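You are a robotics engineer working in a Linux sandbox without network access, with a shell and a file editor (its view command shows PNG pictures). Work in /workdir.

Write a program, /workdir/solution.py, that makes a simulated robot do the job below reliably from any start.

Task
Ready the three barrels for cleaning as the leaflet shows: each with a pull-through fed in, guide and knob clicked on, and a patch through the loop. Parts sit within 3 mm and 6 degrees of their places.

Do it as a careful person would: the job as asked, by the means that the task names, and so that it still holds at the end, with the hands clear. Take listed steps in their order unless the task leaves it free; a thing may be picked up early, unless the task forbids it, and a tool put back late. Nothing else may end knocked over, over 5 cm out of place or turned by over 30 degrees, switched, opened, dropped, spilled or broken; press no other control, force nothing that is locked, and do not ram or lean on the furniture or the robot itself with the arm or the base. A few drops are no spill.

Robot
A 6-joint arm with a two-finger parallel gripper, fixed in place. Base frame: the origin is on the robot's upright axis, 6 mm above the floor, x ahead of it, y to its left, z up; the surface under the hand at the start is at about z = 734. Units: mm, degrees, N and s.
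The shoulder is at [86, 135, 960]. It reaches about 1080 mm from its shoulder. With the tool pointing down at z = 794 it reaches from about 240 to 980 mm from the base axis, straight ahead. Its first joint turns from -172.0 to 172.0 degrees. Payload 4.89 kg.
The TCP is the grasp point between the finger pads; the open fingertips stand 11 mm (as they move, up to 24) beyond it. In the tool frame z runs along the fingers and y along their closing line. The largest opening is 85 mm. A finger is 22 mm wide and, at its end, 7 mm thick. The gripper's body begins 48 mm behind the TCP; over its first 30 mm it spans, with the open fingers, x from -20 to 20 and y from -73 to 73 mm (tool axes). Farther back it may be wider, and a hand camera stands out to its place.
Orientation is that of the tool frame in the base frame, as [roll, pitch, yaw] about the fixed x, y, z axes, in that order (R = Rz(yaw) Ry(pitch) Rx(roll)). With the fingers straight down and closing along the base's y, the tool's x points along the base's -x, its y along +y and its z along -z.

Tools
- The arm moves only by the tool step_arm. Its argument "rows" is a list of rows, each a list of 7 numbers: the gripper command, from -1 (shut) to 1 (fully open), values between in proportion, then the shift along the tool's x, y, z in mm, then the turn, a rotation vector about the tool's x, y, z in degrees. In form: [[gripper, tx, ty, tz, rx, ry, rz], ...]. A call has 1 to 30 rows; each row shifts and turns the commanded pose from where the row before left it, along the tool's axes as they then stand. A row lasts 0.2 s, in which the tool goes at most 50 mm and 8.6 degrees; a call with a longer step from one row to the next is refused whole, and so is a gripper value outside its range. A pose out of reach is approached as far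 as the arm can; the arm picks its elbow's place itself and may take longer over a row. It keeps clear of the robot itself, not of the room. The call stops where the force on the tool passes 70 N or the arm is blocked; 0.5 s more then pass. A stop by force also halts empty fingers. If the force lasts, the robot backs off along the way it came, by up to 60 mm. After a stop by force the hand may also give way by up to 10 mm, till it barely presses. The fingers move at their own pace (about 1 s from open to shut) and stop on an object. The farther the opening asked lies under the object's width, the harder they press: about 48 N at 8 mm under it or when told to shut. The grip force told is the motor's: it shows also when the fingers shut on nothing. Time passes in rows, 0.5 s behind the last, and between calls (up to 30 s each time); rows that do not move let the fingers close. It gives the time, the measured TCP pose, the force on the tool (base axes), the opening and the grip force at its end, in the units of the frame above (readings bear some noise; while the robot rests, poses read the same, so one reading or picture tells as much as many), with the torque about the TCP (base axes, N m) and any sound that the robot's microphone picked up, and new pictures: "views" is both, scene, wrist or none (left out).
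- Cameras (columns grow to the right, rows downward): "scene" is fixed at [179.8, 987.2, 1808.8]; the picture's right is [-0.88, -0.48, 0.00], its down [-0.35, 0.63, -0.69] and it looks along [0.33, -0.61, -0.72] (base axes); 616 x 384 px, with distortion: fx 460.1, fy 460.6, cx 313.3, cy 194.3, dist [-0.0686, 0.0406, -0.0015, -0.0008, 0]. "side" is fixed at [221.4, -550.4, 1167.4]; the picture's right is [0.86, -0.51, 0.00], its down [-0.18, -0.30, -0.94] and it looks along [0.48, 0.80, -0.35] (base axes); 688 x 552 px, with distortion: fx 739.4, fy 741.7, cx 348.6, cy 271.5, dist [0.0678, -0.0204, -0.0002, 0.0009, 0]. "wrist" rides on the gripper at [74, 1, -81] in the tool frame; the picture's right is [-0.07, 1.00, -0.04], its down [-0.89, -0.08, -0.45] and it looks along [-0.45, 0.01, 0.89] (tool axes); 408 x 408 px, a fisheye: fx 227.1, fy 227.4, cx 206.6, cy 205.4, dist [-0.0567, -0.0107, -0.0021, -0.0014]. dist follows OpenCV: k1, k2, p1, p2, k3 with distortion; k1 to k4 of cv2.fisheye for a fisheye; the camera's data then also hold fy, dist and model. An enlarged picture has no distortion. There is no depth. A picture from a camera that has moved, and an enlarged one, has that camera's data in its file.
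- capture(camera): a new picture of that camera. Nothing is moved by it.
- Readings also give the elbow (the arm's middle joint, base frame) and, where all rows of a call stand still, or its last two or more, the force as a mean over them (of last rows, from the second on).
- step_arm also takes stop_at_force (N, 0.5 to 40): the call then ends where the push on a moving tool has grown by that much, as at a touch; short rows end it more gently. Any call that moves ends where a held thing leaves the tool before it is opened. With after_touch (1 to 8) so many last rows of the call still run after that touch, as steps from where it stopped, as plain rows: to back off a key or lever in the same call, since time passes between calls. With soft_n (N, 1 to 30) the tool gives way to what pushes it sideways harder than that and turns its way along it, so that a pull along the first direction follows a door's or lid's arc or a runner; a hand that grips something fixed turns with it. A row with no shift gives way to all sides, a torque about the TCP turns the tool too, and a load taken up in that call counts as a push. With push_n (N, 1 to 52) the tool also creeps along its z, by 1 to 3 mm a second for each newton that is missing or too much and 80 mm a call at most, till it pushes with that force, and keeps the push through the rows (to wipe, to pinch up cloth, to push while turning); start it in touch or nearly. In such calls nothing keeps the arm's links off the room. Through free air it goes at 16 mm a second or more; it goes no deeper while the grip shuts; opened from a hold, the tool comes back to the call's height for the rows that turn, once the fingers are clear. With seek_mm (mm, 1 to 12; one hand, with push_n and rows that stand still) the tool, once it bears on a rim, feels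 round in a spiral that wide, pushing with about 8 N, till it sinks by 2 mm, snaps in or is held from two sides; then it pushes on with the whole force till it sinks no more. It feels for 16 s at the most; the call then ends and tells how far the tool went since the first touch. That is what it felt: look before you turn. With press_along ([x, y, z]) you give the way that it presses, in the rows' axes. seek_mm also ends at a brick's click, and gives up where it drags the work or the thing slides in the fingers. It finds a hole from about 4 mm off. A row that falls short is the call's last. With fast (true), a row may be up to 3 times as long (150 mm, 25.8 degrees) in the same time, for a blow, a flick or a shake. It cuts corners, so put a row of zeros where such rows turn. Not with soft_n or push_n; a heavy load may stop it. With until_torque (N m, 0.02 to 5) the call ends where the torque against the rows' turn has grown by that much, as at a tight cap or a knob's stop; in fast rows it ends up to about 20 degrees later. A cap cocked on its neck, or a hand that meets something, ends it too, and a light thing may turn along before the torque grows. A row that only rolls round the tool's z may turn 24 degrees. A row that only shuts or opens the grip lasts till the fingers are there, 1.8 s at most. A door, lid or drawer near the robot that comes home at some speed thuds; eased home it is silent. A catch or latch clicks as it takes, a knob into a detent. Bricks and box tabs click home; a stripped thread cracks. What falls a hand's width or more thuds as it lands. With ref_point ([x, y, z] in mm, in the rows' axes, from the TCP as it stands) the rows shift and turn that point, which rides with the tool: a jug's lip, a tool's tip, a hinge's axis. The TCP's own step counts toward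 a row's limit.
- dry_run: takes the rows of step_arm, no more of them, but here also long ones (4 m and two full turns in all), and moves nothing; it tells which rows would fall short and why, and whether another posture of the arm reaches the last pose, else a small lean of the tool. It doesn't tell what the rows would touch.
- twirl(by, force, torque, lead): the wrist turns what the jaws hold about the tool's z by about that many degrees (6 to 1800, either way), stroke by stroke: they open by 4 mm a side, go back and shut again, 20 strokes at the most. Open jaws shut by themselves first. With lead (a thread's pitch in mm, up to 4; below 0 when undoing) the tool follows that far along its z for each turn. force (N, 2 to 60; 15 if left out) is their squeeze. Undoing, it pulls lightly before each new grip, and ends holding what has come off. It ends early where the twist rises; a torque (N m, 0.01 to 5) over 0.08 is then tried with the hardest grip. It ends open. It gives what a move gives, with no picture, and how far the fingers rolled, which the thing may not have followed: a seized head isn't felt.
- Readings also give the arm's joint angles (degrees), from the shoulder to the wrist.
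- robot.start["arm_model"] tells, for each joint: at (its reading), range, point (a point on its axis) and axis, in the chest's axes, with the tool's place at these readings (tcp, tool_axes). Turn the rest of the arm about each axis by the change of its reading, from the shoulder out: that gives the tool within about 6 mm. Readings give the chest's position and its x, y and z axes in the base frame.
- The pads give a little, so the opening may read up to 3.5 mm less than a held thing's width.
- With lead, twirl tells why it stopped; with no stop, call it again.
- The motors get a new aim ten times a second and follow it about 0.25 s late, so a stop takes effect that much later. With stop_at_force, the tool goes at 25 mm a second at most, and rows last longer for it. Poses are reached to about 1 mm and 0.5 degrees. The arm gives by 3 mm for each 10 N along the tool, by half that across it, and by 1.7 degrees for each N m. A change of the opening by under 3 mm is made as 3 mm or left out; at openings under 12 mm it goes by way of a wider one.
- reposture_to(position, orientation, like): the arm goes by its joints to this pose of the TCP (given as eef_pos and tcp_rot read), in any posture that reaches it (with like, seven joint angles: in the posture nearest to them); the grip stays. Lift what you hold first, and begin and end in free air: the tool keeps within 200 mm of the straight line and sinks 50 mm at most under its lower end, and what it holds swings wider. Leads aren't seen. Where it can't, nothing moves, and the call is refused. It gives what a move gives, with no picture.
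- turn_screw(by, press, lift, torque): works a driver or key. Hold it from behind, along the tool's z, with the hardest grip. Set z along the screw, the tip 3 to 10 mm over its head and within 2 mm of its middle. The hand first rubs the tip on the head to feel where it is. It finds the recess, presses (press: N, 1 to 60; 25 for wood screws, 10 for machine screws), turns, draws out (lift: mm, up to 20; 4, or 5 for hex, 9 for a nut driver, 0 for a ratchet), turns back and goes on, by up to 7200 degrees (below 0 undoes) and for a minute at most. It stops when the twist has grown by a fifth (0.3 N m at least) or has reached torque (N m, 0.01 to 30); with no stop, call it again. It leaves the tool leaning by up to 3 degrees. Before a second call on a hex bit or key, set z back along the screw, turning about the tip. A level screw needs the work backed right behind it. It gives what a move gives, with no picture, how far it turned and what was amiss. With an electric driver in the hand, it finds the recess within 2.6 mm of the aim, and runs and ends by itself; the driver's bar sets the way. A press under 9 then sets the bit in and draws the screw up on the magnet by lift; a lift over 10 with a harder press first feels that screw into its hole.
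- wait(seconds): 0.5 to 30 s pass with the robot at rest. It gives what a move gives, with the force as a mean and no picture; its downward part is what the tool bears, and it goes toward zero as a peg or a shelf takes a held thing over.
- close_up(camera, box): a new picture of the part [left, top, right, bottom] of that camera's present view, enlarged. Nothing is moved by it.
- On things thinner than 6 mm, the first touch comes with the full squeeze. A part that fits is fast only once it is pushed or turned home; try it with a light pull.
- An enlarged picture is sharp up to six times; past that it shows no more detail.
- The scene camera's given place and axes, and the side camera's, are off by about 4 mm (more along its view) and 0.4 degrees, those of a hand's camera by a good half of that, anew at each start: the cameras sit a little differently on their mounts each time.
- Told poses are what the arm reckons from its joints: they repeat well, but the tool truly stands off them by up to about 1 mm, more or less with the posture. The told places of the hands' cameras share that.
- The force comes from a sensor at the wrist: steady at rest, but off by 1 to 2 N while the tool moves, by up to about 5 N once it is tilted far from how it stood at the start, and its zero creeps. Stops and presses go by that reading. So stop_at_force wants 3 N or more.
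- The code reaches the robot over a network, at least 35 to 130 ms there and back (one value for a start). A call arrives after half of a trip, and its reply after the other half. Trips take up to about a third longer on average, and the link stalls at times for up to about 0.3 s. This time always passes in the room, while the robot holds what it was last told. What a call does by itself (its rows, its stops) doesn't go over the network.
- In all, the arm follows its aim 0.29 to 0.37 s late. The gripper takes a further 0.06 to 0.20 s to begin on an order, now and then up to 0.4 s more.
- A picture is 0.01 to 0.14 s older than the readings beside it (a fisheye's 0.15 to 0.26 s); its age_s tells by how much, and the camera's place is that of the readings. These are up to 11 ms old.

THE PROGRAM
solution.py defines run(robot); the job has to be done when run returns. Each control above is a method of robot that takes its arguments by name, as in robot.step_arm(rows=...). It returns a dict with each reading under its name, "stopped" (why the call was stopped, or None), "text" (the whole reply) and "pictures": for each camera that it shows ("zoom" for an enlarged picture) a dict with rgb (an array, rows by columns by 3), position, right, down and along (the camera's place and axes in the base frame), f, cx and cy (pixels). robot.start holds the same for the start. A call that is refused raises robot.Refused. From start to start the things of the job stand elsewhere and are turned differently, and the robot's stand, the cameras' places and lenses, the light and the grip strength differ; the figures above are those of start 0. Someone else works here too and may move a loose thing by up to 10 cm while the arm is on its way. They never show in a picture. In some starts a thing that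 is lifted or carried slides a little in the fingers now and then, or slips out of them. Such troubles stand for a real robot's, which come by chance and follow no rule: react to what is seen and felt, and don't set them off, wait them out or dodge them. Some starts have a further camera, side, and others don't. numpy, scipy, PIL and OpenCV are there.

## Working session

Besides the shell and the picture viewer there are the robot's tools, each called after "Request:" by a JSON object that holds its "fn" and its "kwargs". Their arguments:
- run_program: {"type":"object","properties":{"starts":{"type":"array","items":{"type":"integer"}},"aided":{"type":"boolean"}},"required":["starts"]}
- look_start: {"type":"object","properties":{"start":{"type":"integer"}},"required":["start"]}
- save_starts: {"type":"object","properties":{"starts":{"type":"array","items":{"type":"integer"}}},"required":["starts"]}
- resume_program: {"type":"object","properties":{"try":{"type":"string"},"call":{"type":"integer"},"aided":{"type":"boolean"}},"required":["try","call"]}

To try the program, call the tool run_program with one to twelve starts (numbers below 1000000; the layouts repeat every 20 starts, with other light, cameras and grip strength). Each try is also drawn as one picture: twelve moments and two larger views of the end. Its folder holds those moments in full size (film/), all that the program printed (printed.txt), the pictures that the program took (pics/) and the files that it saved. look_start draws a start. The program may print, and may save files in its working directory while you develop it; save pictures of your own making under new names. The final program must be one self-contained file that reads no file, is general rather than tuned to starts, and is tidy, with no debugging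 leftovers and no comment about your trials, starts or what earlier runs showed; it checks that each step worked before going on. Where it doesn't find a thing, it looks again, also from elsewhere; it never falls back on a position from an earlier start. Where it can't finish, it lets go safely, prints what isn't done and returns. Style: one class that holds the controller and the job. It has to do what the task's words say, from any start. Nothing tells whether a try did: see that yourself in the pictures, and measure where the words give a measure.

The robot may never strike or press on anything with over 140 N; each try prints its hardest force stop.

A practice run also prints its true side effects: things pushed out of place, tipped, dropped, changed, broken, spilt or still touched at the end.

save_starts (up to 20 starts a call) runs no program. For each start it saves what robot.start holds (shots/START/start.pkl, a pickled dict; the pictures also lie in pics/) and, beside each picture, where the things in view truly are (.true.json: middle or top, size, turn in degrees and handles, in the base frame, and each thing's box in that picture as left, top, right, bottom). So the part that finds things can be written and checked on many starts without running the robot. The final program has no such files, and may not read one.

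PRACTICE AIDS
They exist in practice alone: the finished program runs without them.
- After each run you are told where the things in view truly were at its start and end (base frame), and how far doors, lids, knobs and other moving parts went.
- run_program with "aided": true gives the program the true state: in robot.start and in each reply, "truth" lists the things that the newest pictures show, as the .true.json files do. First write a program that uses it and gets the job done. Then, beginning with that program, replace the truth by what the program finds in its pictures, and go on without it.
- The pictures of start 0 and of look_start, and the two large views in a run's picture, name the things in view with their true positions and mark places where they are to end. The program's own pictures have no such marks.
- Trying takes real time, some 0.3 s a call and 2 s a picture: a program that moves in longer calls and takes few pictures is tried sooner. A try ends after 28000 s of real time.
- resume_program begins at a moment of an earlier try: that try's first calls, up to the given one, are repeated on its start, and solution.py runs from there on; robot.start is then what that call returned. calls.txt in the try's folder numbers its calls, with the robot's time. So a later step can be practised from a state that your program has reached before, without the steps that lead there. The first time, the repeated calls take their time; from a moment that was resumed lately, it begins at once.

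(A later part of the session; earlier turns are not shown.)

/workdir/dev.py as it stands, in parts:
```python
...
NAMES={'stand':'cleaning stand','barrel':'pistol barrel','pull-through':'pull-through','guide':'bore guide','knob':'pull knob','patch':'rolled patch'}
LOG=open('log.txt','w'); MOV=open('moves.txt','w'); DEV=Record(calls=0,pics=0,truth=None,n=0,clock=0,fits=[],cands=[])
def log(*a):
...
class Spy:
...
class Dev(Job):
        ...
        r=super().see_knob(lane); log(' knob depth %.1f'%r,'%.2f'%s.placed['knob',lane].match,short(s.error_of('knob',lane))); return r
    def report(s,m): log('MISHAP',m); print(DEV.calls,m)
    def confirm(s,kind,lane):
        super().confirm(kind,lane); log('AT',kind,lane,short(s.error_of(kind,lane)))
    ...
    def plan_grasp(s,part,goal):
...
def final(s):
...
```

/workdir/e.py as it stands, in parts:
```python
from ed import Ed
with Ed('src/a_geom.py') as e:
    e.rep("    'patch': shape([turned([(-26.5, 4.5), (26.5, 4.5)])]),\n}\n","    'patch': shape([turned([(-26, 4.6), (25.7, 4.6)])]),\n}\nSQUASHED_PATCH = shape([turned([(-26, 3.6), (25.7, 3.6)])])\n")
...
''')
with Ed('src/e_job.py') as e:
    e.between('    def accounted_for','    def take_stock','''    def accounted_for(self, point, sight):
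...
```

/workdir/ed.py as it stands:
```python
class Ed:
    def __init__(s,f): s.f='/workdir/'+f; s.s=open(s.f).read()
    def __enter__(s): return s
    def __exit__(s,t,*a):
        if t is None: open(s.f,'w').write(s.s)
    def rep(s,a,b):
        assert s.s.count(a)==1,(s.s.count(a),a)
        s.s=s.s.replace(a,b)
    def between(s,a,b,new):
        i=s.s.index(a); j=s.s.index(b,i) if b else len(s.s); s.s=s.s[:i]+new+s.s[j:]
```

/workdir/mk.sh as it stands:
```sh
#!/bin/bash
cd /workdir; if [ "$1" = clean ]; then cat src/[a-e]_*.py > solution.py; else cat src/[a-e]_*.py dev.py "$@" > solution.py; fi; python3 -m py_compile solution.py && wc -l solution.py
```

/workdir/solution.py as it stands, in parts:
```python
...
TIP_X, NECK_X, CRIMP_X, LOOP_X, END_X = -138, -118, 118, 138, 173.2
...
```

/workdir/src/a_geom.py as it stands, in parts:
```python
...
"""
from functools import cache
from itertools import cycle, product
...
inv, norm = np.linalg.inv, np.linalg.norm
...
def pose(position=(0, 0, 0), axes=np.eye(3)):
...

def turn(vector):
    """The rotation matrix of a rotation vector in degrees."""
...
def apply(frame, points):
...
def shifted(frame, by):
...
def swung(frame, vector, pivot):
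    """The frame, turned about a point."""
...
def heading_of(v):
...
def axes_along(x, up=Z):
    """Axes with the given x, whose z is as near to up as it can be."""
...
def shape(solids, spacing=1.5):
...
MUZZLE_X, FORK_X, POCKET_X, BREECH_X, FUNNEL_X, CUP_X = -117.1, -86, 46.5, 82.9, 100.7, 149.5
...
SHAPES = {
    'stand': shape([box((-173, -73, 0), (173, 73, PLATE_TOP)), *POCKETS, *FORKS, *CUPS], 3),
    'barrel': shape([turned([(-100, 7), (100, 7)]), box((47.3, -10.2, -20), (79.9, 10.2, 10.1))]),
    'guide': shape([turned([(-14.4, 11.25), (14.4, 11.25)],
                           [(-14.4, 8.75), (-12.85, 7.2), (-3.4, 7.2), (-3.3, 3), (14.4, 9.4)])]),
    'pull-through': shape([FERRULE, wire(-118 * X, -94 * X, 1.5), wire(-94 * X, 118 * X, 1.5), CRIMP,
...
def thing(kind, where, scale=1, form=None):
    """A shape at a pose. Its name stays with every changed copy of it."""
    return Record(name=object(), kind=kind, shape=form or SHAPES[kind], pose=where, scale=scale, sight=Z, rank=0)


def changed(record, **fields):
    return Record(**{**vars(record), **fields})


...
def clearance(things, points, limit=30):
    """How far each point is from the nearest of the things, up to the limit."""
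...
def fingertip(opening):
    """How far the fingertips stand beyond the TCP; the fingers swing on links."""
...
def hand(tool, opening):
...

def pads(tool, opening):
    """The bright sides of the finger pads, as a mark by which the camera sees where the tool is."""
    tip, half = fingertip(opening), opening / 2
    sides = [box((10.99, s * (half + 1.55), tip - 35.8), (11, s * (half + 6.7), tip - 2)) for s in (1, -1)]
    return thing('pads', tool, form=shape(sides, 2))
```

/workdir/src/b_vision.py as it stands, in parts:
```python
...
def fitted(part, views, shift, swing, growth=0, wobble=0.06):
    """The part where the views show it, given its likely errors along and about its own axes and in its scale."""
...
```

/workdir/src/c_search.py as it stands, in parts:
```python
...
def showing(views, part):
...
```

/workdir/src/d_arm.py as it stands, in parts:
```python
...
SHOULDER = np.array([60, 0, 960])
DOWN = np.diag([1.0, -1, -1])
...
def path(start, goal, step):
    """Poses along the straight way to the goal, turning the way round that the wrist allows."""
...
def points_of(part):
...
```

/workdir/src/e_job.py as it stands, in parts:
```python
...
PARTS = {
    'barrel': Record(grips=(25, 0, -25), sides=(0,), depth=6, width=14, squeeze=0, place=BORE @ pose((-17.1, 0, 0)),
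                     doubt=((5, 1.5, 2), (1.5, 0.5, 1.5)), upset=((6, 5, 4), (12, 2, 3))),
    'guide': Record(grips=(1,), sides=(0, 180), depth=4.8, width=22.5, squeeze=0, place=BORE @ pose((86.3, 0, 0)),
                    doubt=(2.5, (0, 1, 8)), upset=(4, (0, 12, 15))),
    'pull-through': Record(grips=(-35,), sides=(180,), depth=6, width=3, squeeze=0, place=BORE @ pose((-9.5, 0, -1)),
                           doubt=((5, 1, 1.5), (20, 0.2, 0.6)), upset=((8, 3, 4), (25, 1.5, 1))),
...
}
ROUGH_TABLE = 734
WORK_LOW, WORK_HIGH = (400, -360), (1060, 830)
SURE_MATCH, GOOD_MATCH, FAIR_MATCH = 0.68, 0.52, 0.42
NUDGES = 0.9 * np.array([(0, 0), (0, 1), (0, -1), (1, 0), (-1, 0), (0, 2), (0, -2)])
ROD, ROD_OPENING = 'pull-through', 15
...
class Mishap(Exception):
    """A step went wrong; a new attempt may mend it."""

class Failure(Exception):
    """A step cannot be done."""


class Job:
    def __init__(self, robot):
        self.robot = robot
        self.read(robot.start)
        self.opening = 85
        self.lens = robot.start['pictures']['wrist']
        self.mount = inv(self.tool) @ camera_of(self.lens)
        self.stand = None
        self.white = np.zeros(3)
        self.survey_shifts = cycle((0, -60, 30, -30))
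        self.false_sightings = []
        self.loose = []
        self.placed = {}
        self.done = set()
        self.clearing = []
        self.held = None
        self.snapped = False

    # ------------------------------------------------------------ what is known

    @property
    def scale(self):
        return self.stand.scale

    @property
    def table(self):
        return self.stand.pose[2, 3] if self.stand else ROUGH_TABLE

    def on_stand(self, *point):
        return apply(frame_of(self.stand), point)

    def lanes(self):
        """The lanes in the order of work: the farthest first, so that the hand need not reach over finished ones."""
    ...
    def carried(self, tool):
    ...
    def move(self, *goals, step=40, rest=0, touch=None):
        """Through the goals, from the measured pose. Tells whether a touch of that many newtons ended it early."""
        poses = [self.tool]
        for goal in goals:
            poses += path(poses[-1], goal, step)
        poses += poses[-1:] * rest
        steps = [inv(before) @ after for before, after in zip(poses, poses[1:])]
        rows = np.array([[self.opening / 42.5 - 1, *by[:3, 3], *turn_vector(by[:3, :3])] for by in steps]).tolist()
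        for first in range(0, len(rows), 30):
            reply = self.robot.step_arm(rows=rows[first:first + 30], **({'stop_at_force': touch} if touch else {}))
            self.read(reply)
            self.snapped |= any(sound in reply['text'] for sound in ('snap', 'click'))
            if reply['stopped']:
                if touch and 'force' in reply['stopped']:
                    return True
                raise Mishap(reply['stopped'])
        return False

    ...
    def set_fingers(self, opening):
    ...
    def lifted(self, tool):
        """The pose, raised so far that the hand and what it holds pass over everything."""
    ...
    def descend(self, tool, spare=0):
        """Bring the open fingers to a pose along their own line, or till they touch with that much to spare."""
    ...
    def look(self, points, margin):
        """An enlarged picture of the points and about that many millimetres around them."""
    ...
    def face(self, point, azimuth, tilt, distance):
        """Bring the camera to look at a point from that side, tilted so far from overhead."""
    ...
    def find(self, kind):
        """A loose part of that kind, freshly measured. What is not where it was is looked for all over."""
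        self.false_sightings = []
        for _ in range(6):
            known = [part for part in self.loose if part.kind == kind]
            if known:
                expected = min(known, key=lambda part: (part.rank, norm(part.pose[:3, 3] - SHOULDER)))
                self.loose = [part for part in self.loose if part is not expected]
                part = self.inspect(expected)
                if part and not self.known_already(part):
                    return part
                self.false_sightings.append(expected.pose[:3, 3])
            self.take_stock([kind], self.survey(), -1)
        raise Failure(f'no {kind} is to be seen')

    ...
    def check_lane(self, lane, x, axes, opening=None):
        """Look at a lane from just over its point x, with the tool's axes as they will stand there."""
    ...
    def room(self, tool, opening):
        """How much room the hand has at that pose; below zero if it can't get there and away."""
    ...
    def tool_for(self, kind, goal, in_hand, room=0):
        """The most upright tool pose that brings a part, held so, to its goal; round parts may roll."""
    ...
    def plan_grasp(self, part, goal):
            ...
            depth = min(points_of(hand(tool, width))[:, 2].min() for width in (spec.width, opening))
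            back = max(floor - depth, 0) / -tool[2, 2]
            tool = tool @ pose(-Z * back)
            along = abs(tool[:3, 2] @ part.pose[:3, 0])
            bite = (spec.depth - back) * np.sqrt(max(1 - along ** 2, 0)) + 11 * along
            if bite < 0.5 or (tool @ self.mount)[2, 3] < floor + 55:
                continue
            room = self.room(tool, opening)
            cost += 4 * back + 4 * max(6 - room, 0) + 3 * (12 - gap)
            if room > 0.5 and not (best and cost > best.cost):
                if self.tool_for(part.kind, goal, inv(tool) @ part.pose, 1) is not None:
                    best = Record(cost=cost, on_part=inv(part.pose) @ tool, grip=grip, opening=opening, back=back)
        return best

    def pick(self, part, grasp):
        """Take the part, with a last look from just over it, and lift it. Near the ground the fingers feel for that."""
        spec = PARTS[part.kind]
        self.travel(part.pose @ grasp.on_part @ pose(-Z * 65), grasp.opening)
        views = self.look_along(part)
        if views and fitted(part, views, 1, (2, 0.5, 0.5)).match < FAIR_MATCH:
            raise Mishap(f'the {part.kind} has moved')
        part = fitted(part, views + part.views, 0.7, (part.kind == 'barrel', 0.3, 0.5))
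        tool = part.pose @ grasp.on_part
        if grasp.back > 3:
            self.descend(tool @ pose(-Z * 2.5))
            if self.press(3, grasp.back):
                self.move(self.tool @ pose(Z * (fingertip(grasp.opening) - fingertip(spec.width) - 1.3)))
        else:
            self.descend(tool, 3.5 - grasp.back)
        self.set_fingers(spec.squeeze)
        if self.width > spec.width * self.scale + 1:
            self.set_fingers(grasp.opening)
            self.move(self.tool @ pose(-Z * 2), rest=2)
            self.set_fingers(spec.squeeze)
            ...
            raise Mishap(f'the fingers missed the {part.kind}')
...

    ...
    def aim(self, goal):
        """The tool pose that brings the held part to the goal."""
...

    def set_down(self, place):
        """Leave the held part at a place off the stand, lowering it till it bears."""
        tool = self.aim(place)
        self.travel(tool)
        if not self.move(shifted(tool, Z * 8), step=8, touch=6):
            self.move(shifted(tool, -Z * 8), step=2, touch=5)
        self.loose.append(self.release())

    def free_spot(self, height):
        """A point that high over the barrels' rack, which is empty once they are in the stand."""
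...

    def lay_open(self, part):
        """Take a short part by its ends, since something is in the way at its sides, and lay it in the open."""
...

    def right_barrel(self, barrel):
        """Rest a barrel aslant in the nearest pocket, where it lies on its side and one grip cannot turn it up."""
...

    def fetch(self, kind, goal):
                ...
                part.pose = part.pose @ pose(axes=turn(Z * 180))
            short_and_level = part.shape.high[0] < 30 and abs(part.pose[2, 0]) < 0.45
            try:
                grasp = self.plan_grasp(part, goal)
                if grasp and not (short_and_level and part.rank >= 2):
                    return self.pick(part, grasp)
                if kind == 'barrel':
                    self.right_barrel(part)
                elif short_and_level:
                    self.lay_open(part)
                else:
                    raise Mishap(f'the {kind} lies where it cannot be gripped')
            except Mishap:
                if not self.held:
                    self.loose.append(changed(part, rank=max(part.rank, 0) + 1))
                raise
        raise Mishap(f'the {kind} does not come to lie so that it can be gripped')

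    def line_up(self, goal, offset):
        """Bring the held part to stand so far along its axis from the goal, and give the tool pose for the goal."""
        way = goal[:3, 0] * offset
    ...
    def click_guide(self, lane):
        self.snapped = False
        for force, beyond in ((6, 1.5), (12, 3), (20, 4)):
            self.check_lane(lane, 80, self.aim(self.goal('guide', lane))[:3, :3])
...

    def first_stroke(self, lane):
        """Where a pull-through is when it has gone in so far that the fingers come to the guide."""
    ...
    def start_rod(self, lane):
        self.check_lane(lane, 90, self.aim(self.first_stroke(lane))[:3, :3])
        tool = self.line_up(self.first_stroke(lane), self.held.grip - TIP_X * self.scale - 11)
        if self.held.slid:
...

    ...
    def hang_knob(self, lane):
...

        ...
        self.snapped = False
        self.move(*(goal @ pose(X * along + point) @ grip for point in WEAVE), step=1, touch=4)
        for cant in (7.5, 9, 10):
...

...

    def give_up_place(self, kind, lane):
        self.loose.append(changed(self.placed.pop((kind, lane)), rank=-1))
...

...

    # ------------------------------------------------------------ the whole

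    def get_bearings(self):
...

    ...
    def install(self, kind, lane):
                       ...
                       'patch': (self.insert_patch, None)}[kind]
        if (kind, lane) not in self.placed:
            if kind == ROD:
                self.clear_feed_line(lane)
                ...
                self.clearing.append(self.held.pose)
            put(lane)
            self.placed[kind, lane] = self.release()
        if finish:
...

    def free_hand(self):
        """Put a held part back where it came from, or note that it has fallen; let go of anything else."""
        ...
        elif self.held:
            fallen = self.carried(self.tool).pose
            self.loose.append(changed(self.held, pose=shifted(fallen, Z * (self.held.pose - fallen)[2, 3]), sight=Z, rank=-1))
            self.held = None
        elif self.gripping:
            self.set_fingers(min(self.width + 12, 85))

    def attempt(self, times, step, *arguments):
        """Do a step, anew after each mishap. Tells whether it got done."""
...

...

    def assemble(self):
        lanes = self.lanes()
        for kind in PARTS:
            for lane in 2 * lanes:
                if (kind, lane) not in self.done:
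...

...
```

```bash
cd /workdir && cp -r src /tmp/src_046 && cat > e1.py <<'E'
from ed import Ed
with Ed('src/a_geom.py') as e:
    e.rep('''    """A shape at a pose. Its name stays with every changed copy of it."""
    return Record(name=object(), kind=kind, shape=form or SHAPES[kind], pose=where, scale=scale, sight=Z, rank=0)''',
'''    """A shape at a pose. Its name stays with every changed copy of it.

    A loose part also bears the line of sight on which it was found, its rank in the order of picking, and the spots
    at which the fingertips have failed to get it.
    """
    return Record(name=object(), kind=kind, shape=form or SHAPES[kind], pose=where, scale=scale,
                  sight=Z, rank=0, bad_spots=())''')
    e.rep('''def pads(tool''','''def fingertips(tool, opening):
    return apply(tool, [(0, s * (opening / 2 + 4), fingertip(opening)) for s in (1, -1)])


def pads(tool''')
with Ed('src/e_job.py') as e:
    e.rep("""        self.held = None
        self.snapped = False
""","""        self.held = None
        self.step = None
        self.clicked = set()
        self.shaken = False
""")
    e.rep("""            self.snapped |= any(sound in reply['text'] for sound in ('snap', 'click'))
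""","""            if any(sound in reply['text'] for sound in ('snap', 'click')):
                self.clicked.add(self.step)
""")
    e.rep("""    def on_stand(self""","""    @property
    def snapped(self):
        return self.step in self.clicked

    def on_stand(self""")
    e.rep("""        self.snapped = False
        for force, beyond""","""        for force, beyond""")
    e.rep("""        self.snapped = False
        self.move(*(goal""","""        self.move(*(goal""")
    e.rep("""            cost += 4 * back + 4 * max(6 - room, 0) + 3 * (12 - gap)
""","""            cost += 4 * back + 4 * max(6 - room, 0) + 3 * (12 - gap)
            cost += sum(2 * max(15 - norm(fingertips(tool, opening) - spot, axis=1).min(), 0) for spot in part.bad_spots)
""")
    e.rep("opening=opening, back=back)","opening=opening, back=back, bite=bite)")
    e.rep("""    def pick(self, part, grasp):""","""    def pick(self, part, grasp, gently=False):""")
    e.rep("""        self.set_fingers(spec.squeeze)
        if self.width >""","""        squeeze = max(spec.squeeze, gently * (spec.width * self.scale - 4))
        self.set_fingers(squeeze)
        if self.width >""")
    e.rep("""            self.set_fingers(spec.squeeze)
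""","""            self.set_fingers(squeeze)
""")
    e.between("    def lay_open(self, part):","    def right_barrel(",'''    def pick_by_ends(self, part):
        """Take a short, lying part by its end faces. Tells whether there is room for that."""
        axes, length = axes_along(np.cross(part.pose[:3, 0], Z)) @ DOWN, 2 * (part.shape.high[0] - 1) * self.scale
        tools = [pose(part.pose[:3, 3], axes @ turn(Y * lean)) @ pose((x, 0, 1.5 - fingertip(length)), turn(Z * side))
                 for lean in (0, 20, -20) for x in np.roll((0, 8, -8), part.rank // 2) for side in (0, 180)]
        tool = next((tool for tool in tools if self.room(tool, length + 8) > 0), None)
        if tool is None:
            return False
        self.travel(tool, length + 8)
        self.descend(tool, 3)
        self.set_fingers(length - 4)
        if not self.gripping:
            raise Mishap(f'the fingers missed the {part.kind}')
        self.held = changed(part, in_hand=inv(self.tool) @ part.pose)
        return True

    def lay_open(self, part):
        """Move a short part that cannot be gripped well where it lies into the open."""
        place = pose(self.free_spot(PARTS[part.kind].width / 2), axes_along(self.clearing[0][:3, 0] * (1, 1, 0)))
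        by_ends = abs(part.pose[2, 0]) < 0.45 and part.rank % 4 != 3
        if not (by_ends and self.pick_by_ends(part)):
            grasp = self.plan_grasp(part, place)
            if not grasp:
                raise Mishap(f'the {part.kind} lies where it cannot be gripped')
            self.pick(part, grasp, gently=True)
        self.held = changed(self.held, rank=-1, bad_spots=())
        self.set_down(place)

''')
    e.between("            short_and_level = part","        raise Mishap(f'the {kind} does not come to lie",'''            grasp = self.plan_grasp(part, goal)
            awkward = not grasp or grasp.bite < 3.5 or part.rank % 4 == 2
            try:
                if awkward and part.shape.high[0] < 30:
                    self.lay_open(part)
                elif grasp:
                    return self.pick(part, grasp)
                elif kind == 'barrel':
                    self.right_barrel(part)
                else:
                    raise Mishap(f'the {kind} lies where it cannot be gripped')
            except Mishap:
                if not self.held:
                    spots = fingertips(part.pose @ grasp.on_part, grasp.opening) if grasp else ()
                    self.loose.append(changed(part, rank=max(part.rank, 0) + 1, bad_spots=(*part.bad_spots, *spots)))
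                raise
''')
    e.rep("part.rank % 4 != 3","max(part.rank, 0) % 2 == 0")
    e.rep('''    def set_down(self, place):
        """Leave the held part at a place off the stand, lowering it till it bears."""
        tool = self.aim(place)
''','''    def set_down(self, place):
        """Leave the held part at a place off the stand, if need be end for end, lowering it till it bears."""
        tool = self.tool_for(self.held.kind, place, self.held.in_hand)
        if tool is None:
            tool = self.aim(swung(place, Z * 180, place[:3, 3]))
''')
    e.between("    def give_up_place(","    def confirm(",'''    def reopen(self, kind, lane):
        """Count a step as not done, along with those that follow it in its lane."""
        kinds = list(PARTS)
        self.done -= {(later, lane) for later in kinds[kinds.index(kind):]}

    def give_up_place(self, kind, lane):
        self.loose.append(changed(self.placed.pop((kind, lane)), rank=-1, bad_spots=()))
        raise Mishap(f'the {kind} is not at its place')

''')
    e.rep('''    # ------------------------------------------------------------ the whole
''','''    def review(self):
        """Look over the stand, and reopen each step whose part no longer shows at its place."""
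        inward = heading_of(SHOULDER - self.stand.pose[:3, 3])
        self.check_lane(0, POCKET_X, turn(Z * inward) @ DOWN, 85)
        views = []
        for point in (self.on_stand(x, 0, 40) for x in (115, 0, -110)):
            self.face(point, inward, 24, 230)
            views.append(self.look(point, 85))
        for kind, lane in sorted(self.done):
            part = self.placed[kind, lane]
            seen = fitted(part, showing(views, part), (1.5, 1, 0.5), PARTS[kind].doubt[1])
            DEV.rev.append((seen.match, norm((seen.pose - part.pose)[:3, 3])))
            if seen.match < GOOD_MATCH or norm((seen.pose - part.pose)[:3, 3]) > 2.5:
                self.reopen(kind, lane)
        self.shaken = False

    # ------------------------------------------------------------ the whole
''')
    e.rep("""        if (kind, lane) not in self.placed:
            if kind == ROD:""","""        self.step = kind, lane
        if self.step not in self.placed:
            if kind == ROD:""")
    e.rep("""            put(lane)
""","""            self.clicked.discard(self.step)
            put(lane)
""")
    e.between("            fallen = self.carried(self.tool).pose","        elif self.gripping:",'''            fallen = self.carried(self.tool)
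            fallen.pose[2, 3] = self.held.pose[2, 3]
            self.loose.append(changed(fallen, sight=Z, rank=-1, bad_spots=()))
            self.shaken |= clearance([self.stand], points_of(fallen) * (1, 1, 0) + Z * self.table).min() < 20
            self.held = None
''')
    e.between("    def attempt(self","    def report(",'''    def attempt(self, action, *arguments):
        """Do something, starting with a free hand. Tells whether it got done."""
        try:
            if self.held or self.gripping:
                self.free_hand()
            action(*arguments)
            return True
        except (Mishap, self.robot.Refused) as mishap:
            self.report(mishap)
            return False

''')
    e.between("    def assemble(self):","        for kind in PARTS:\n            missing",'''    def next_step(self):
        """The first open step in the leaflet's order. A lane that keeps failing lets the others go first, then drops out."""
        lanes = [lane for lane in self.lanes() if all(self.tries[kind, lane] < MOST_TRIES for kind in PARTS)]
        for kind in PARTS:
            steps = [(kind, lane) for lane in lanes if (kind, lane) not in self.done]
            if steps:
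                return min(steps, key=lambda step: self.tries[step] // 5)
        return None

    def assemble(self):
        while step := self.next_step():
            self.tries[step] += 1
            if not self.attempt(self.install, *step):
                self.attempt(self.free_hand)
            if self.shaken or self.tries[step] % 4 == 0 or not self.next_step():
                self.attempt(self.review)

    def run(self):
        if any(self.attempt(self.get_bearings) for _ in range(3)):
            self.assemble()
        if not any(self.attempt(self.withdraw) for _ in range(3)):
            print('Not done: the hand is not clear.')
''')
    e.rep("        self.step = None\n","        self.step = None\n        self.tries = Counter()\n")
    e.rep('''class Failure(Exception):
    """A step cannot be done."""


''','')
    e.rep("""        raise Failure(f'no {kind} is to be seen')""","""        self.tries[self.step] += 4
        raise Mishap(f'no {kind} is to be seen')""")
    e.rep("        for _ in range(6):\n            known","        for _ in range(4):\n            known")
    e.rep("ROUGH_TABLE = 734\n","ROUGH_TABLE = 734\nMOST_TRIES = 14\n")
with Ed('src/a_geom.py') as e:
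    e.rep("from functools import cache","from collections import Counter\nfrom functools import cache")
with Ed('dev.py') as e:
    e.rep("cands=[])","cands=[],rev=[],drop=None)")
    e.rep("    def report(s,m)","""    def review(s):
        DEV.rev=[]; n=len(s.done); super().review(); log('REVIEW',n,'->',len(s.done),*['%d/%.1f'%(100*a,b) for a,b in DEV.rev])
    def lay_open(s,part): log(' lay_open'); return super().lay_open(part)
    def pick_by_ends(s,part): r=super().pick_by_ends(part); log(' by ends',r); return r
    def report(s,m)""")
E
python3 e1.py; cat > x.py <<'E'
class Clumsy(Dev):
    """Practice only: lets go of a lifted part now and then."""
    def pick(s,*a,**k):
        super().pick(*a,**k); s.fresh=True
    def travel(s,goal,opening=None):
        if s.held and getattr(s,'fresh',0):
            s.fresh=False
            if RNG.random()<0.4 and s.drops[s.held.kind]<2:
                s.drops[s.held.kind]+=1
                up=s.lifted(s.tool)
                if RNG.random()<0.5: s.move(shifted(s.tool,(up-s.tool)[:3,3]*RNG.random()))
                else:
                    P=path(up,s.lifted(goal),40); s.move(up,P[RNG.integers(len(P))])
                o=s.opening; s.set_fingers(s.width+14); s.set_fingers(o)
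                raise Mishap('INJECTED '+s.held.kind)
        super().travel(goal,opening)
    def report(s,m): log('MISHAP',m)
def main(robot):
    global RNG
    RNG=np.random.default_rng(int(robot.start['pictures']['wrist']['rgb'].sum()))
    s=Clumsy(Spy(robot)); s.drops=Counter(); s.run(); final(s)
E
./mk.sh x.py; sed -n '/def fetch/,/def line_up/p' src/e_job.py
```

```text
1667 solution.py
    def fetch(self, kind, goal):
        """Pick up a part of that kind in such a way that it can be put at the goal."""
        for _ in range(5):
            part = self.find(kind)
            if kind == 'patch' and part.pose[2, 0] < 0:
                part.pose = part.pose @ pose(axes=turn(Z * 180))
            grasp = self.plan_grasp(part, goal)
            awkward = not grasp or grasp.bite < 3.5 or part.rank % 4 == 2
            try:
                if awkward and part.shape.high[0] < 30:
                    self.lay_open(part)
                elif grasp:
                    return self.pick(part, grasp)
                elif kind == 'barrel':
                    self.right_barrel(part)
                else:
                    raise Mishap(f'the {kind} lies where it cannot be gripped')
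            except Mishap:
                if not self.held:
                    spots = fingertips(part.pose @ grasp.on_part, grasp.opening) if grasp else ()
                    self.loose.append(changed(part, rank=max(part.rank, 0) + 1, bad_spots=(*part.bad_spots, *spots)))
                raise
        raise Mishap(f'the {kind} does not come to lie so that it can be gripped')

    def line_up(self, goal, offset):
```

```bash
cd /workdir && cat > e1.py <<'E'
from ed import Ed
with Ed('src/e_job.py') as e:
    e.between("    def set_down(self, place):","        self.travel(tool)\n        if not self.move(shifted(tool, Z * 8)",'''    def set_down(self, *places):
        """Leave the held part off the stand, at the first place that the hand has room at, lowering it till it bears."""
        tools = [self.tool_for(self.held.kind, place, self.held.in_hand) for place in places]
        tool = next((tool for tool in tools if tool is not None), places[0] @ inv(self.held.in_hand))
''')
    e.rep("""        by_ends = abs(part.pose[2, 0]) < 0.45 and max(part.rank, 0) % 2 == 0
        if not (by_ends and self.pick_by_ends(part)):""","""        if part.rank in (1, 5) or not self.pick_by_ends(part):""")
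    e.rep("""bad_spots=())
        self.set_down(place)""","""bad_spots=())
        self.set_down(place, place @ pose(axes=turn(Z * 180)))""")
    e.rep("Move a short part that cannot","Move a short, lying part that cannot")
    e.rep("gripped well where it lies into","gripped well where it is into")
    e.rep("if awkward and part.shape.high[0] < 30:","if awkward and part.shape.high[0] < 30 and abs(part.pose[2, 0]) < 0.45:")
    e.between("        lanes = [lane for lane in self.lanes() if all(self.tries","    def assemble(",'''        steps = [step for step in product(PARTS, self.lanes()) if step not in self.done]
        hopeless = {lane for kind, lane in steps if self.tries[kind, lane] >= MOST_TRIES}
        return min((step for step in steps if step[1] not in hopeless), default=None,
                   key=lambda step: (list(PARTS).index(step[0]), self.tries[step] // 5))

''')
    e.rep("grips=(-35,), sides=(180,)","grips=(-35, -12, 12), sides=(180,)")
    e.rep("""        tool = self.line_up(self.first_stroke(lane), self.held.grip - TIP_X * self.scale - 11)""","""        tool = self.line_up(self.first_stroke(lane), (PARTS[ROD].grips[0] - TIP_X) * self.scale - 11)""")
E
python3 e1.py; ./mk.sh x.py; python3 -m pyflakes solution.py 2>/dev/null | head
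```

```text
1663 solution.py
```

Request:
{"fn": "run_program", "kwargs": {"starts": [80,81,82,83,84,85,86,87], "aided": true}}

```text
start 80: the program ran to its end; ended at 2453 s after 1778 calls; force stops 0; side effects: none; picture: runs/047_start80/film.png
truly, at the start (base frame, mm): cleaning stand middle [753.0, 162.0, 758.0], turned -103.0 degrees; pistol barrel middle [667.0, 471.0, 757.0], turned -86.0 degrees; pull-through middle [557.0, 161.0, 757.0], turned 1.0 degrees; rolled patch middle [569.0, -37.0, 768.0], turned -85.0 degrees; pistol barrel middle [710.0, 472.0, 757.0], turned -92.0 degrees; pull-through middle [585.0, 161.0, 757.0], turned -179.0 degrees; rolled patch middle [588.0, -94.0, 768.0], turned 24.0 degrees; pistol barrel middle [772.0, 492.0, 757.0], turned -84.0 degrees; pull-through middle [616.0, 162.0, 757.0], turned 1.0 degrees; rolled patch middle [611.0, -144.0, 768.0], turned 24.0 degrees; bore guide middle [657.0, -105.0, 753.0], turned -81.0 degrees; pull knob middle [578.0, 480.0, 754.0], turned 124.0 degrees; bore guide middle [707.0, -97.0, 753.0], turned -81.0 degrees; pull knob middle [569.0, 423.0, 754.0], turned 170.0 degrees; bore guide middle [757.0, -89.0, 753.0], turned -81.0 degrees; pull knob middle [561.0, 366.0, 754.0], turned 170.0 degrees
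truly, at the end (base frame, mm): cleaning stand middle [753.0, 162.0, 758.0], turned -103.0 degrees; pistol barrel middle [807.0, 168.0, 774.0], turned -103.0 degrees; pull-through middle [708.0, 42.0, 768.0], turned -148.0 degrees; rolled patch middle [771.0, 10.0, 779.0], turned -75.0 degrees; pistol barrel middle [771.0, 204.0, 767.0], turned -28.0 degrees; pull-through middle [802.0, 143.0, 777.0], turned 167.0 degrees; rolled patch middle [671.0, 31.0, 779.0], turned 22.0 degrees; pistol barrel middle [706.0, 190.0, 774.0], turned -103.0 degrees; pull-through middle [701.0, 166.0, 777.0], turned -12.0 degrees; rolled patch middle [667.0, 491.0, 768.0], turned 22.0 degrees; bore guide middle [785.0, 70.0, 779.0], turned 171.0 degrees; pull knob middle [578.0, 479.0, 754.0], turned 162.0 degrees; bore guide middle [684.0, 92.0, 779.0], turned -53.0 degrees; pull knob middle [735.0, 316.0, 777.0], turned -102.0 degrees; bore guide middle [757.0, -89.0, 753.0], turned -87.0 degrees; pull knob middle [835.0, 293.0, 777.0], turned 114.0 degrees
Not done: barrel in 1 of the 3 lanes.
Not done: guide in 1 of the 3 lanes.
Not done: pull-through in 1 of the 3 lanes.
Not done: knob in 1 of the 3 lanes.
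Not done: patch in 1 of the 3 lanes.
calls 1778 pics 628 real 3042 cpu 680

start 81: the program ran to its end; ended at 1514 s after 974 calls; force stops 0; side effects: none; picture: runs/047_start81/film.png
truly, at the start (base frame, mm): cleaning stand middle [815.0, 237.0, 762.0], turned -90.0 degrees; pistol barrel middle [763.0, 555.0, 761.0], turned -98.0 degrees; pull-through middle [655.0, 202.0, 761.0], turned 2.0 degrees; rolled patch middle [643.0, 11.0, 771.0], turned -120.0 degrees; pistol barrel middle [812.0, 548.0, 761.0], turned -98.0 degrees; pull-through middle [684.0, 203.0, 761.0], turned 2.0 degrees; rolled patch middle [641.0, -27.0, 771.0], turned -168.0 degrees; pistol barrel middle [861.0, 541.0, 761.0], turned -98.0 degrees; pull-through middle [712.0, 204.0, 761.0], turned 2.0 degrees; rolled patch middle [643.0, -67.0, 771.0], turned 56.0 degrees; bore guide middle [734.0, -115.0, 756.0], turned 120.0 degrees; pull knob middle [622.0, 560.0, 757.0], turned 179.0 degrees; bore guide middle [781.0, -88.0, 756.0], turned 120.0 degrees; pull knob middle [621.0, 516.0, 757.0], turned 179.0 degrees; bore guide middle [829.0, -60.0, 756.0], turned 120.0 degrees; pull knob middle [620.0, 433.0, 757.0], turned 179.0 degrees
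truly, at the end (base frame, mm): cleaning stand middle [815.0, 237.0, 762.0], turned -90.0 degrees; pistol barrel middle [865.0, 254.0, 777.0], turned -90.0 degrees; pull-through middle [865.0, 229.0, 780.0], turned 1.0 degrees; rolled patch middle [815.0, 98.0, 782.0], turned -120.0 degrees; pistol barrel middle [815.0, 254.0, 777.0], turned -90.0 degrees; pull-through middle [816.0, 230.0, 780.0], turned -179.0 degrees; rolled patch middle [865.0, 98.0, 782.0], turned -159.0 degrees; pistol barrel middle [765.0, 253.0, 777.0], turned -90.0 degrees; pull-through middle [765.0, 229.0, 780.0], turned 1.0 degrees; rolled patch middle [765.0, 98.0, 782.0], turned 50.0 degrees; bore guide middle [865.0, 157.0, 782.0], turned -1.0 degrees; pull knob middle [815.0, 377.0, 780.0], turned 164.0 degrees; bore guide middle [815.0, 157.0, 782.0], turned -102.0 degrees; pull knob middle [865.0, 377.0, 780.0], turned 7.0 degrees; bore guide middle [766.0, 157.0, 782.0], turned -98.0 degrees; pull knob middle [765.0, 377.0, 780.0], turned 79.0 degrees
calls 974 pics 366 real 1363 cpu 208

start 82: the program ran to its end; ended at 4215 s after 1937 calls; force stops 0; side effects: pt guide board on the floor; pt guide0 on the floor; pt barrel board was pushed out of place; picture: runs/047_start82/film.png
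truly, at the start (base frame, mm): cleaning stand middle [841.0, 234.0, 756.0], turned -91.0 degrees; pistol barrel middle [811.0, 560.0, 755.0], turned -92.0 degrees; pull-through middle [663.0, 246.0, 756.0], turned -179.0 degrees; rolled patch middle [708.0, -11.0, 767.0], turned -132.0 degrees; pistol barrel middle [872.0, 544.0, 755.0], turned -88.0 degrees; pull-through middle [696.0, 247.0, 756.0], turned 1.0 degrees; rolled patch middle [709.0, -35.0, 767.0], turned 89.0 degrees; pistol barrel middle [923.0, 557.0, 755.0], turned -92.0 degrees; pull-through middle [729.0, 247.0, 756.0], turned 1.0 degrees; rolled patch middle [726.0, -96.0, 767.0], turned -158.0 degrees; bore guide middle [659.0, 584.0, 749.0], turned -168.0 degrees; pull knob middle [798.0, -38.0, 752.0], turned 18.0 degrees; bore guide middle [670.0, 529.0, 749.0], turned -168.0 degrees; pull knob middle [855.0, -29.0, 752.0], turned 100.0 degrees; bore guide middle [681.0, 474.0, 749.0], turned -168.0 degrees; pull knob middle [912.0, -21.0, 752.0], turned 100.0 degrees
truly, at the end (base frame, mm): cleaning stand middle [891.0, 424.0, 756.0], turned -85.0 degrees; pistol barrel middle [939.0, 560.0, 769.0], turned -85.0 degrees; pull-through middle [643.0, 244.0, 756.0], turned -179.0 degrees; rolled patch middle [905.0, 269.0, 779.0], turned -144.0 degrees; pistol barrel middle [730.0, 294.0, 743.0], turned -2.0 degrees; pull-through middle [940.0, 566.0, 773.0], turned -179.0 degrees; rolled patch middle [709.0, -35.0, 767.0], turned 89.0 degrees; pistol barrel middle [890.0, 443.0, 773.0], turned -85.0 degrees; pull-through middle [892.0, 417.0, 777.0], turned -174.0 degrees; rolled patch middle [726.0, -96.0, 767.0], turned -158.0 degrees; bore guide middle [220.0, -62.0, 2.0], turned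 44.0 degrees; pull knob middle [945.0, 732.0, 751.0], turned -175.0 degrees; bore guide middle [900.0, 335.0, 779.0], turned -173.0 degrees; pull knob middle [878.0, 583.0, 777.0], turned -175.0 degrees; bore guide middle [937.0, 453.0, 789.0], turned 176.0 degrees; pull knob middle [912.0, -21.0, 752.0], turned 99.0 degrees
Not done: barrel in 2 of the 3 lanes.
Not done: guide in 2 of the 3 lanes.
Not done: pull-through in 2 of the 3 lanes.
Not done: knob in 2 of the 3 lanes.
Not done: patch in 2 of the 3 lanes.
calls 1937 pics 888 real 5814 cpu 2729

start 83: the program ran to its end; ended at 1406 s after 891 calls; force stops 0; side effects: none; picture: runs/047_start83/film.png
truly, at the start (base frame, mm): cleaning stand middle [792.0, 230.0, 766.0], turned -79.0 degrees; pistol barrel middle [688.0, 510.0, 764.0], turned -76.0 degrees; pull-through middle [606.0, 156.0, 765.0], turned 2.0 degrees; rolled patch middle [697.0, -60.0, 775.0], turned 39.0 degrees; pistol barrel middle [735.0, 522.0, 764.0], turned -76.0 degrees; pull-through middle [635.0, 157.0, 765.0], turned 2.0 degrees; rolled patch middle [698.0, -84.0, 775.0], turned 176.0 degrees; pistol barrel middle [783.0, 533.0, 764.0], turned -76.0 degrees; pull-through middle [663.0, 158.0, 765.0], turned 2.0 degrees; rolled patch middle [695.0, -141.0, 775.0], turned -44.0 degrees; bore guide middle [813.0, -119.0, 761.0], turned 83.0 degrees; pull knob middle [611.0, 551.0, 762.0], turned -177.0 degrees; bore guide middle [866.0, -105.0, 760.0], turned -81.0 degrees; pull knob middle [614.0, 488.0, 762.0], turned -177.0 degrees; bore guide middle [920.0, -97.0, 760.0], turned -81.0 degrees; pull knob middle [617.0, 426.0, 762.0], turned -177.0 degrees
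truly, at the end (base frame, mm): cleaning stand middle [792.0, 230.0, 766.0], turned -79.0 degrees; pistol barrel middle [837.0, 256.0, 780.0], turned -79.0 degrees; pull-through middle [842.0, 232.0, 784.0], turned 12.0 degrees; rolled patch middle [867.0, 105.0, 785.0], turned 40.0 degrees; pistol barrel middle [789.0, 246.0, 780.0], turned -79.0 degrees; pull-through middle [715.0, 86.0, 745.0], turned -175.0 degrees; rolled patch middle [819.0, 97.0, 785.0], turned 176.0 degrees; pistol barrel middle [742.0, 236.0, 780.0], turned -79.0 degrees; pull-through middle [793.0, 224.0, 784.0], turned 12.0 degrees; rolled patch middle [695.0, -141.0, 775.0], turned -44.0 degrees; bore guide middle [855.0, 163.0, 786.0], turned -147.0 degrees; pull knob middle [765.0, 366.0, 783.0], turned 146.0 degrees; bore guide middle [833.0, 112.0, 765.0], turned -101.0 degrees; pull knob middle [814.0, 375.0, 783.0], turned 137.0 degrees; bore guide middle [807.0, 154.0, 786.0], turned -10.0 degrees; pull knob middle [666.0, 403.0, 758.0], turned 101.0 degrees
Not done: guide in 1 of the 3 lanes.
Not done: pull-through in 1 of the 3 lanes.
Not done: knob in 1 of the 3 lanes.
Not done: patch in 1 of the 3 lanes.
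calls 891 pics 345 real 1399 cpu 187

start 84: the program ran to its end; ended at 1887 s after 1130 calls; force stops 0; side effects: none; picture: runs/047_start84/film.png
truly, at the start (base frame, mm): cleaning stand middle [860.0, 193.0, 761.0], turned -82.0 degrees; pistol barrel middle [827.0, 490.0, 760.0], turned -75.0 degrees; pull-through middle [683.0, 161.0, 761.0], turned 176.0 degrees; rolled patch middle [705.0, -62.0, 771.0], turned -66.0 degrees; pistol barrel middle [874.0, 503.0, 760.0], turned -75.0 degrees; pull-through middle [711.0, 159.0, 761.0], turned 176.0 degrees; rolled patch middle [662.0, -109.0, 771.0], turned 178.0 degrees; pistol barrel middle [921.0, 515.0, 760.0], turned -75.0 degrees; pull-through middle [740.0, 157.0, 761.0], turned -4.0 degrees; rolled patch middle [692.0, -125.0, 771.0], turned 16.0 degrees; bore guide middle [708.0, 616.0, 757.0], turned 8.0 degrees; pull knob middle [777.0, -114.0, 758.0], turned 124.0 degrees; bore guide middle [716.0, 562.0, 757.0], turned 6.0 degrees; pull knob middle [828.0, -81.0, 758.0], turned 124.0 degrees; bore guide middle [723.0, 509.0, 757.0], turned 8.0 degrees; pull knob middle [878.0, -48.0, 758.0], turned 124.0 degrees
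truly, at the end (base frame, mm): cleaning stand middle [860.0, 193.0, 761.0], turned -82.0 degrees; pistol barrel middle [906.0, 215.0, 776.0], turned -82.0 degrees; pull-through middle [909.0, 191.0, 780.0], turned -173.0 degrees; rolled patch middle [877.0, 57.0, 781.0], turned -74.0 degrees; pistol barrel middle [857.0, 209.0, 776.0], turned -82.0 degrees; pull-through middle [861.0, 186.0, 780.0], turned -173.0 degrees; rolled patch middle [764.0, -79.0, 743.0], turned 117.0 degrees; pistol barrel middle [810.0, 202.0, 776.0], turned -83.0 degrees; pull-through middle [812.0, 186.0, 780.0], turned 7.0 degrees; rolled patch middle [925.0, 64.0, 781.0], turned 17.0 degrees; bore guide middle [822.0, 108.0, 781.0], turned 5.0 degrees; pull knob middle [890.0, 334.0, 779.0], turned 12.0 degrees; bore guide middle [870.0, 116.0, 781.0], turned -170.0 degrees; pull knob middle [841.0, 329.0, 779.0], turned 21.0 degrees; bore guide middle [918.0, 122.0, 781.0], turned -52.0 degrees; pull knob middle [794.0, 329.0, 779.0], turned 7.0 degrees
Not done: pull-through in 1 of the 3 lanes.
Not done: knob in 1 of the 3 lanes.
Not done: patch in 1 of the 3 lanes.
calls 1130 pics 405 real 1840 cpu 142

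start 85: the program ran to its end; ended at 1580 s after 881 calls; force stops 0; side effects: pt knob1 on the floor; pt guide1 was dropped, not set down; picture: runs/047_start85/film.png
truly, at the start (base frame, mm): cleaning stand middle [843.0, 253.0, 774.0], turned -83.0 degrees; pistol barrel middle [801.0, 574.0, 773.0], turned -88.0 degrees; pull-through middle [657.0, 264.0, 774.0], turned -177.0 degrees; rolled patch middle [666.0, 67.0, 785.0], turned 42.0 degrees; pistol barrel middle [855.0, 576.0, 773.0], turned -88.0 degrees; pull-through middle [690.0, 265.0, 774.0], turned 3.0 degrees; rolled patch middle [648.0, 8.0, 785.0], turned 19.0 degrees; pistol barrel middle [910.0, 577.0, 773.0], turned -88.0 degrees; pull-through middle [721.0, 267.0, 774.0], turned 3.0 degrees; rolled patch middle [663.0, -34.0, 785.0], turned -168.0 degrees; bore guide middle [751.0, -86.0, 769.0], turned -76.0 degrees; pull knob middle [685.0, 611.0, 769.0], turned -1.0 degrees; bore guide middle [682.0, 499.0, 769.0], turned -159.0 degrees; pull knob middle [683.0, 555.0, 769.0], turned -1.0 degrees; bore guide middle [848.0, -43.0, 769.0], turned -56.0 degrees; pull knob middle [800.0, -64.0, 769.0], turned 115.0 degrees
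truly, at the end (base frame, mm): cleaning stand middle [844.0, 253.0, 774.0], turned -84.0 degrees; pistol barrel middle [897.0, 276.0, 791.0], turned -84.0 degrees; pull-through middle [900.0, 250.0, 795.0], turned -174.0 degrees; rolled patch middle [666.0, 67.0, 785.0], turned 42.0 degrees; pistol barrel middle [843.0, 271.0, 791.0], turned -84.0 degrees; pull-through middle [846.0, 244.0, 795.0], turned 7.0 degrees; rolled patch middle [915.0, 107.0, 796.0], turned 22.0 degrees; pistol barrel middle [787.0, 266.0, 791.0], turned -84.0 degrees; pull-through middle [722.0, 262.0, 774.0], turned -1.0 degrees; rolled patch middle [861.0, 102.0, 796.0], turned -167.0 degrees; bore guide middle [908.0, 171.0, 796.0], turned -41.0 degrees; pull knob middle [829.0, 406.0, 794.0], turned 157.0 degrees; bore guide middle [747.0, 342.0, 764.0], turned 150.0 degrees; pull knob middle [231.0, 466.0, 21.0], turned -79.0 degrees; bore guide middle [854.0, 166.0, 796.0], turned -67.0 degrees; pull knob middle [883.0, 411.0, 794.0], turned 49.0 degrees
Not done: guide in 1 of the 3 lanes.
Not done: pull-through in 1 of the 3 lanes.
Not done: knob in 1 of the 3 lanes.
Not done: patch in 1 of the 3 lanes.
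calls 881 pics 320 real 1555 cpu 201

start 86: the program ran to its end; ended at 1454 s after 914 calls; force stops 0; side effects: pt cable0 was dropped, not set down; picture: runs/047_start86/film.png
truly, at the start (base frame, mm): cleaning stand middle [841.0, 208.0, 757.0], turned -92.0 degrees; pistol barrel middle [739.0, 524.0, 756.0], turned -87.0 degrees; pull-through middle [654.0, 209.0, 756.0], turned 3.0 degrees; rolled patch middle [695.0, -40.0, 768.0], turned -76.0 degrees; pistol barrel middle [794.0, 527.0, 756.0], turned -87.0 degrees; pull-through middle [685.0, 211.0, 756.0], turned 3.0 degrees; rolled patch middle [712.0, -111.0, 768.0], turned 2.0 degrees; pistol barrel middle [849.0, 530.0, 756.0], turned -87.0 degrees; pull-through middle [717.0, 213.0, 756.0], turned 3.0 degrees; rolled patch middle [724.0, -159.0, 768.0], turned -23.0 degrees; bore guide middle [615.0, 558.0, 751.0], turned -175.0 degrees; pull knob middle [836.0, -28.0, 751.0], turned -79.0 degrees; bore guide middle [621.0, 509.0, 751.0], turned -173.0 degrees; pull knob middle [892.0, -16.0, 751.0], turned -79.0 degrees; bore guide middle [627.0, 459.0, 751.0], turned -172.0 degrees; pull knob middle [949.0, -4.0, 751.0], turned -79.0 degrees
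truly, at the end (base frame, mm): cleaning stand middle [841.0, 209.0, 757.0], turned -92.0 degrees; pistol barrel middle [896.0, 225.0, 774.0], turned -92.0 degrees; pull-through middle [801.0, 62.0, 746.0], turned -11.0 degrees; rolled patch middle [889.0, 53.0, 779.0], turned -70.0 degrees; pistol barrel middle [842.0, 228.0, 774.0], turned -92.0 degrees; pull-through middle [736.0, 163.0, 734.0], turned 3.0 degrees; rolled patch middle [712.0, -111.0, 768.0], turned 2.0 degrees; pistol barrel middle [787.0, 230.0, 774.0], turned -92.0 degrees; pull-through middle [895.0, 197.0, 778.0], turned -1.0 degrees; rolled patch middle [724.0, -159.0, 768.0], turned -23.0 degrees; bore guide middle [782.0, 123.0, 780.0], turned -78.0 degrees; pull knob middle [901.0, 361.0, 777.0], turned 155.0 degrees; bore guide middle [838.0, 121.0, 780.0], turned -4.0 degrees; pull knob middle [892.0, -16.0, 751.0], turned -79.0 degrees; bore guide middle [892.0, 118.0, 780.0], turned -105.0 degrees; pull knob middle [949.0, -4.0, 751.0], turned -79.0 degrees
Not done: pull-through in 2 of the 3 lanes.
Not done: knob in 2 of the 3 lanes.
Not done: patch in 2 of the 3 lanes.
calls 914 pics 434 real 1282 cpu 119

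start 87: the program ran to its end; ended at 1658 s after 1073 calls; force stops 0; side effects: none; picture: runs/047_start87/film.png
truly, at the start (base frame, mm): cleaning stand middle [792.0, 200.0, 767.0], turned -98.0 degrees; pistol barrel middle [693.0, 515.0, 766.0], turned -101.0 degrees; pull-through middle [570.0, 216.0, 766.0], turned 173.0 degrees; rolled patch middle [569.0, -43.0, 777.0], turned 18.0 degrees; pistol barrel middle [743.0, 505.0, 766.0], turned -101.0 degrees; pull-through middle [599.0, 212.0, 766.0], turned 173.0 degrees; rolled patch middle [551.0, -58.0, 777.0], turned -71.0 degrees; pistol barrel middle [793.0, 495.0, 766.0], turned -101.0 degrees; pull-through middle [629.0, 209.0, 766.0], turned -7.0 degrees; rolled patch middle [549.0, -98.0, 777.0], turned 18.0 degrees; bore guide middle [734.0, -80.0, 761.0], turned -87.0 degrees; pull knob middle [610.0, 576.0, 762.0], turned 180.0 degrees; bore guide middle [788.0, -77.0, 761.0], turned -87.0 degrees; pull knob middle [611.0, 519.0, 763.0], turned 72.0 degrees; bore guide middle [842.0, -74.0, 761.0], turned -87.0 degrees; pull knob middle [612.0, 462.0, 762.0], turned 180.0 degrees
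truly, at the end (base frame, mm): cleaning stand middle [792.0, 200.0, 767.0], turned -98.0 degrees; pistol barrel middle [845.0, 209.0, 782.0], turned -98.0 degrees; pull-through middle [741.0, 200.0, 786.0], turned 171.0 degrees; rolled patch middle [569.0, -43.0, 777.0], turned 18.0 degrees; pistol barrel middle [794.0, 217.0, 782.0], turned -98.0 degrees; pull-through middle [841.0, 184.0, 786.0], turned 171.0 degrees; rolled patch middle [821.0, 51.0, 788.0], turned -71.0 degrees; pistol barrel middle [744.0, 225.0, 782.0], turned -98.0 degrees; pull-through middle [791.0, 193.0, 786.0], turned -8.0 degrees; rolled patch middle [770.0, 59.0, 788.0], turned 28.0 degrees; bore guide middle [831.0, 110.0, 788.0], turned -34.0 degrees; pull knob middle [813.0, 344.0, 785.0], turned 35.0 degrees; bore guide middle [779.0, 119.0, 788.0], turned -8.0 degrees; pull knob middle [863.0, 334.0, 785.0], turned -8.0 degrees; bore guide middle [730.0, 126.0, 788.0], turned -172.0 degrees; pull knob middle [896.0, 341.0, 754.0], turned 172.0 degrees
Not done: knob in 1 of the 3 lanes.
Not done: patch in 1 of the 3 lanes.
calls 1073 pics 387 real 1570 cpu 134
```

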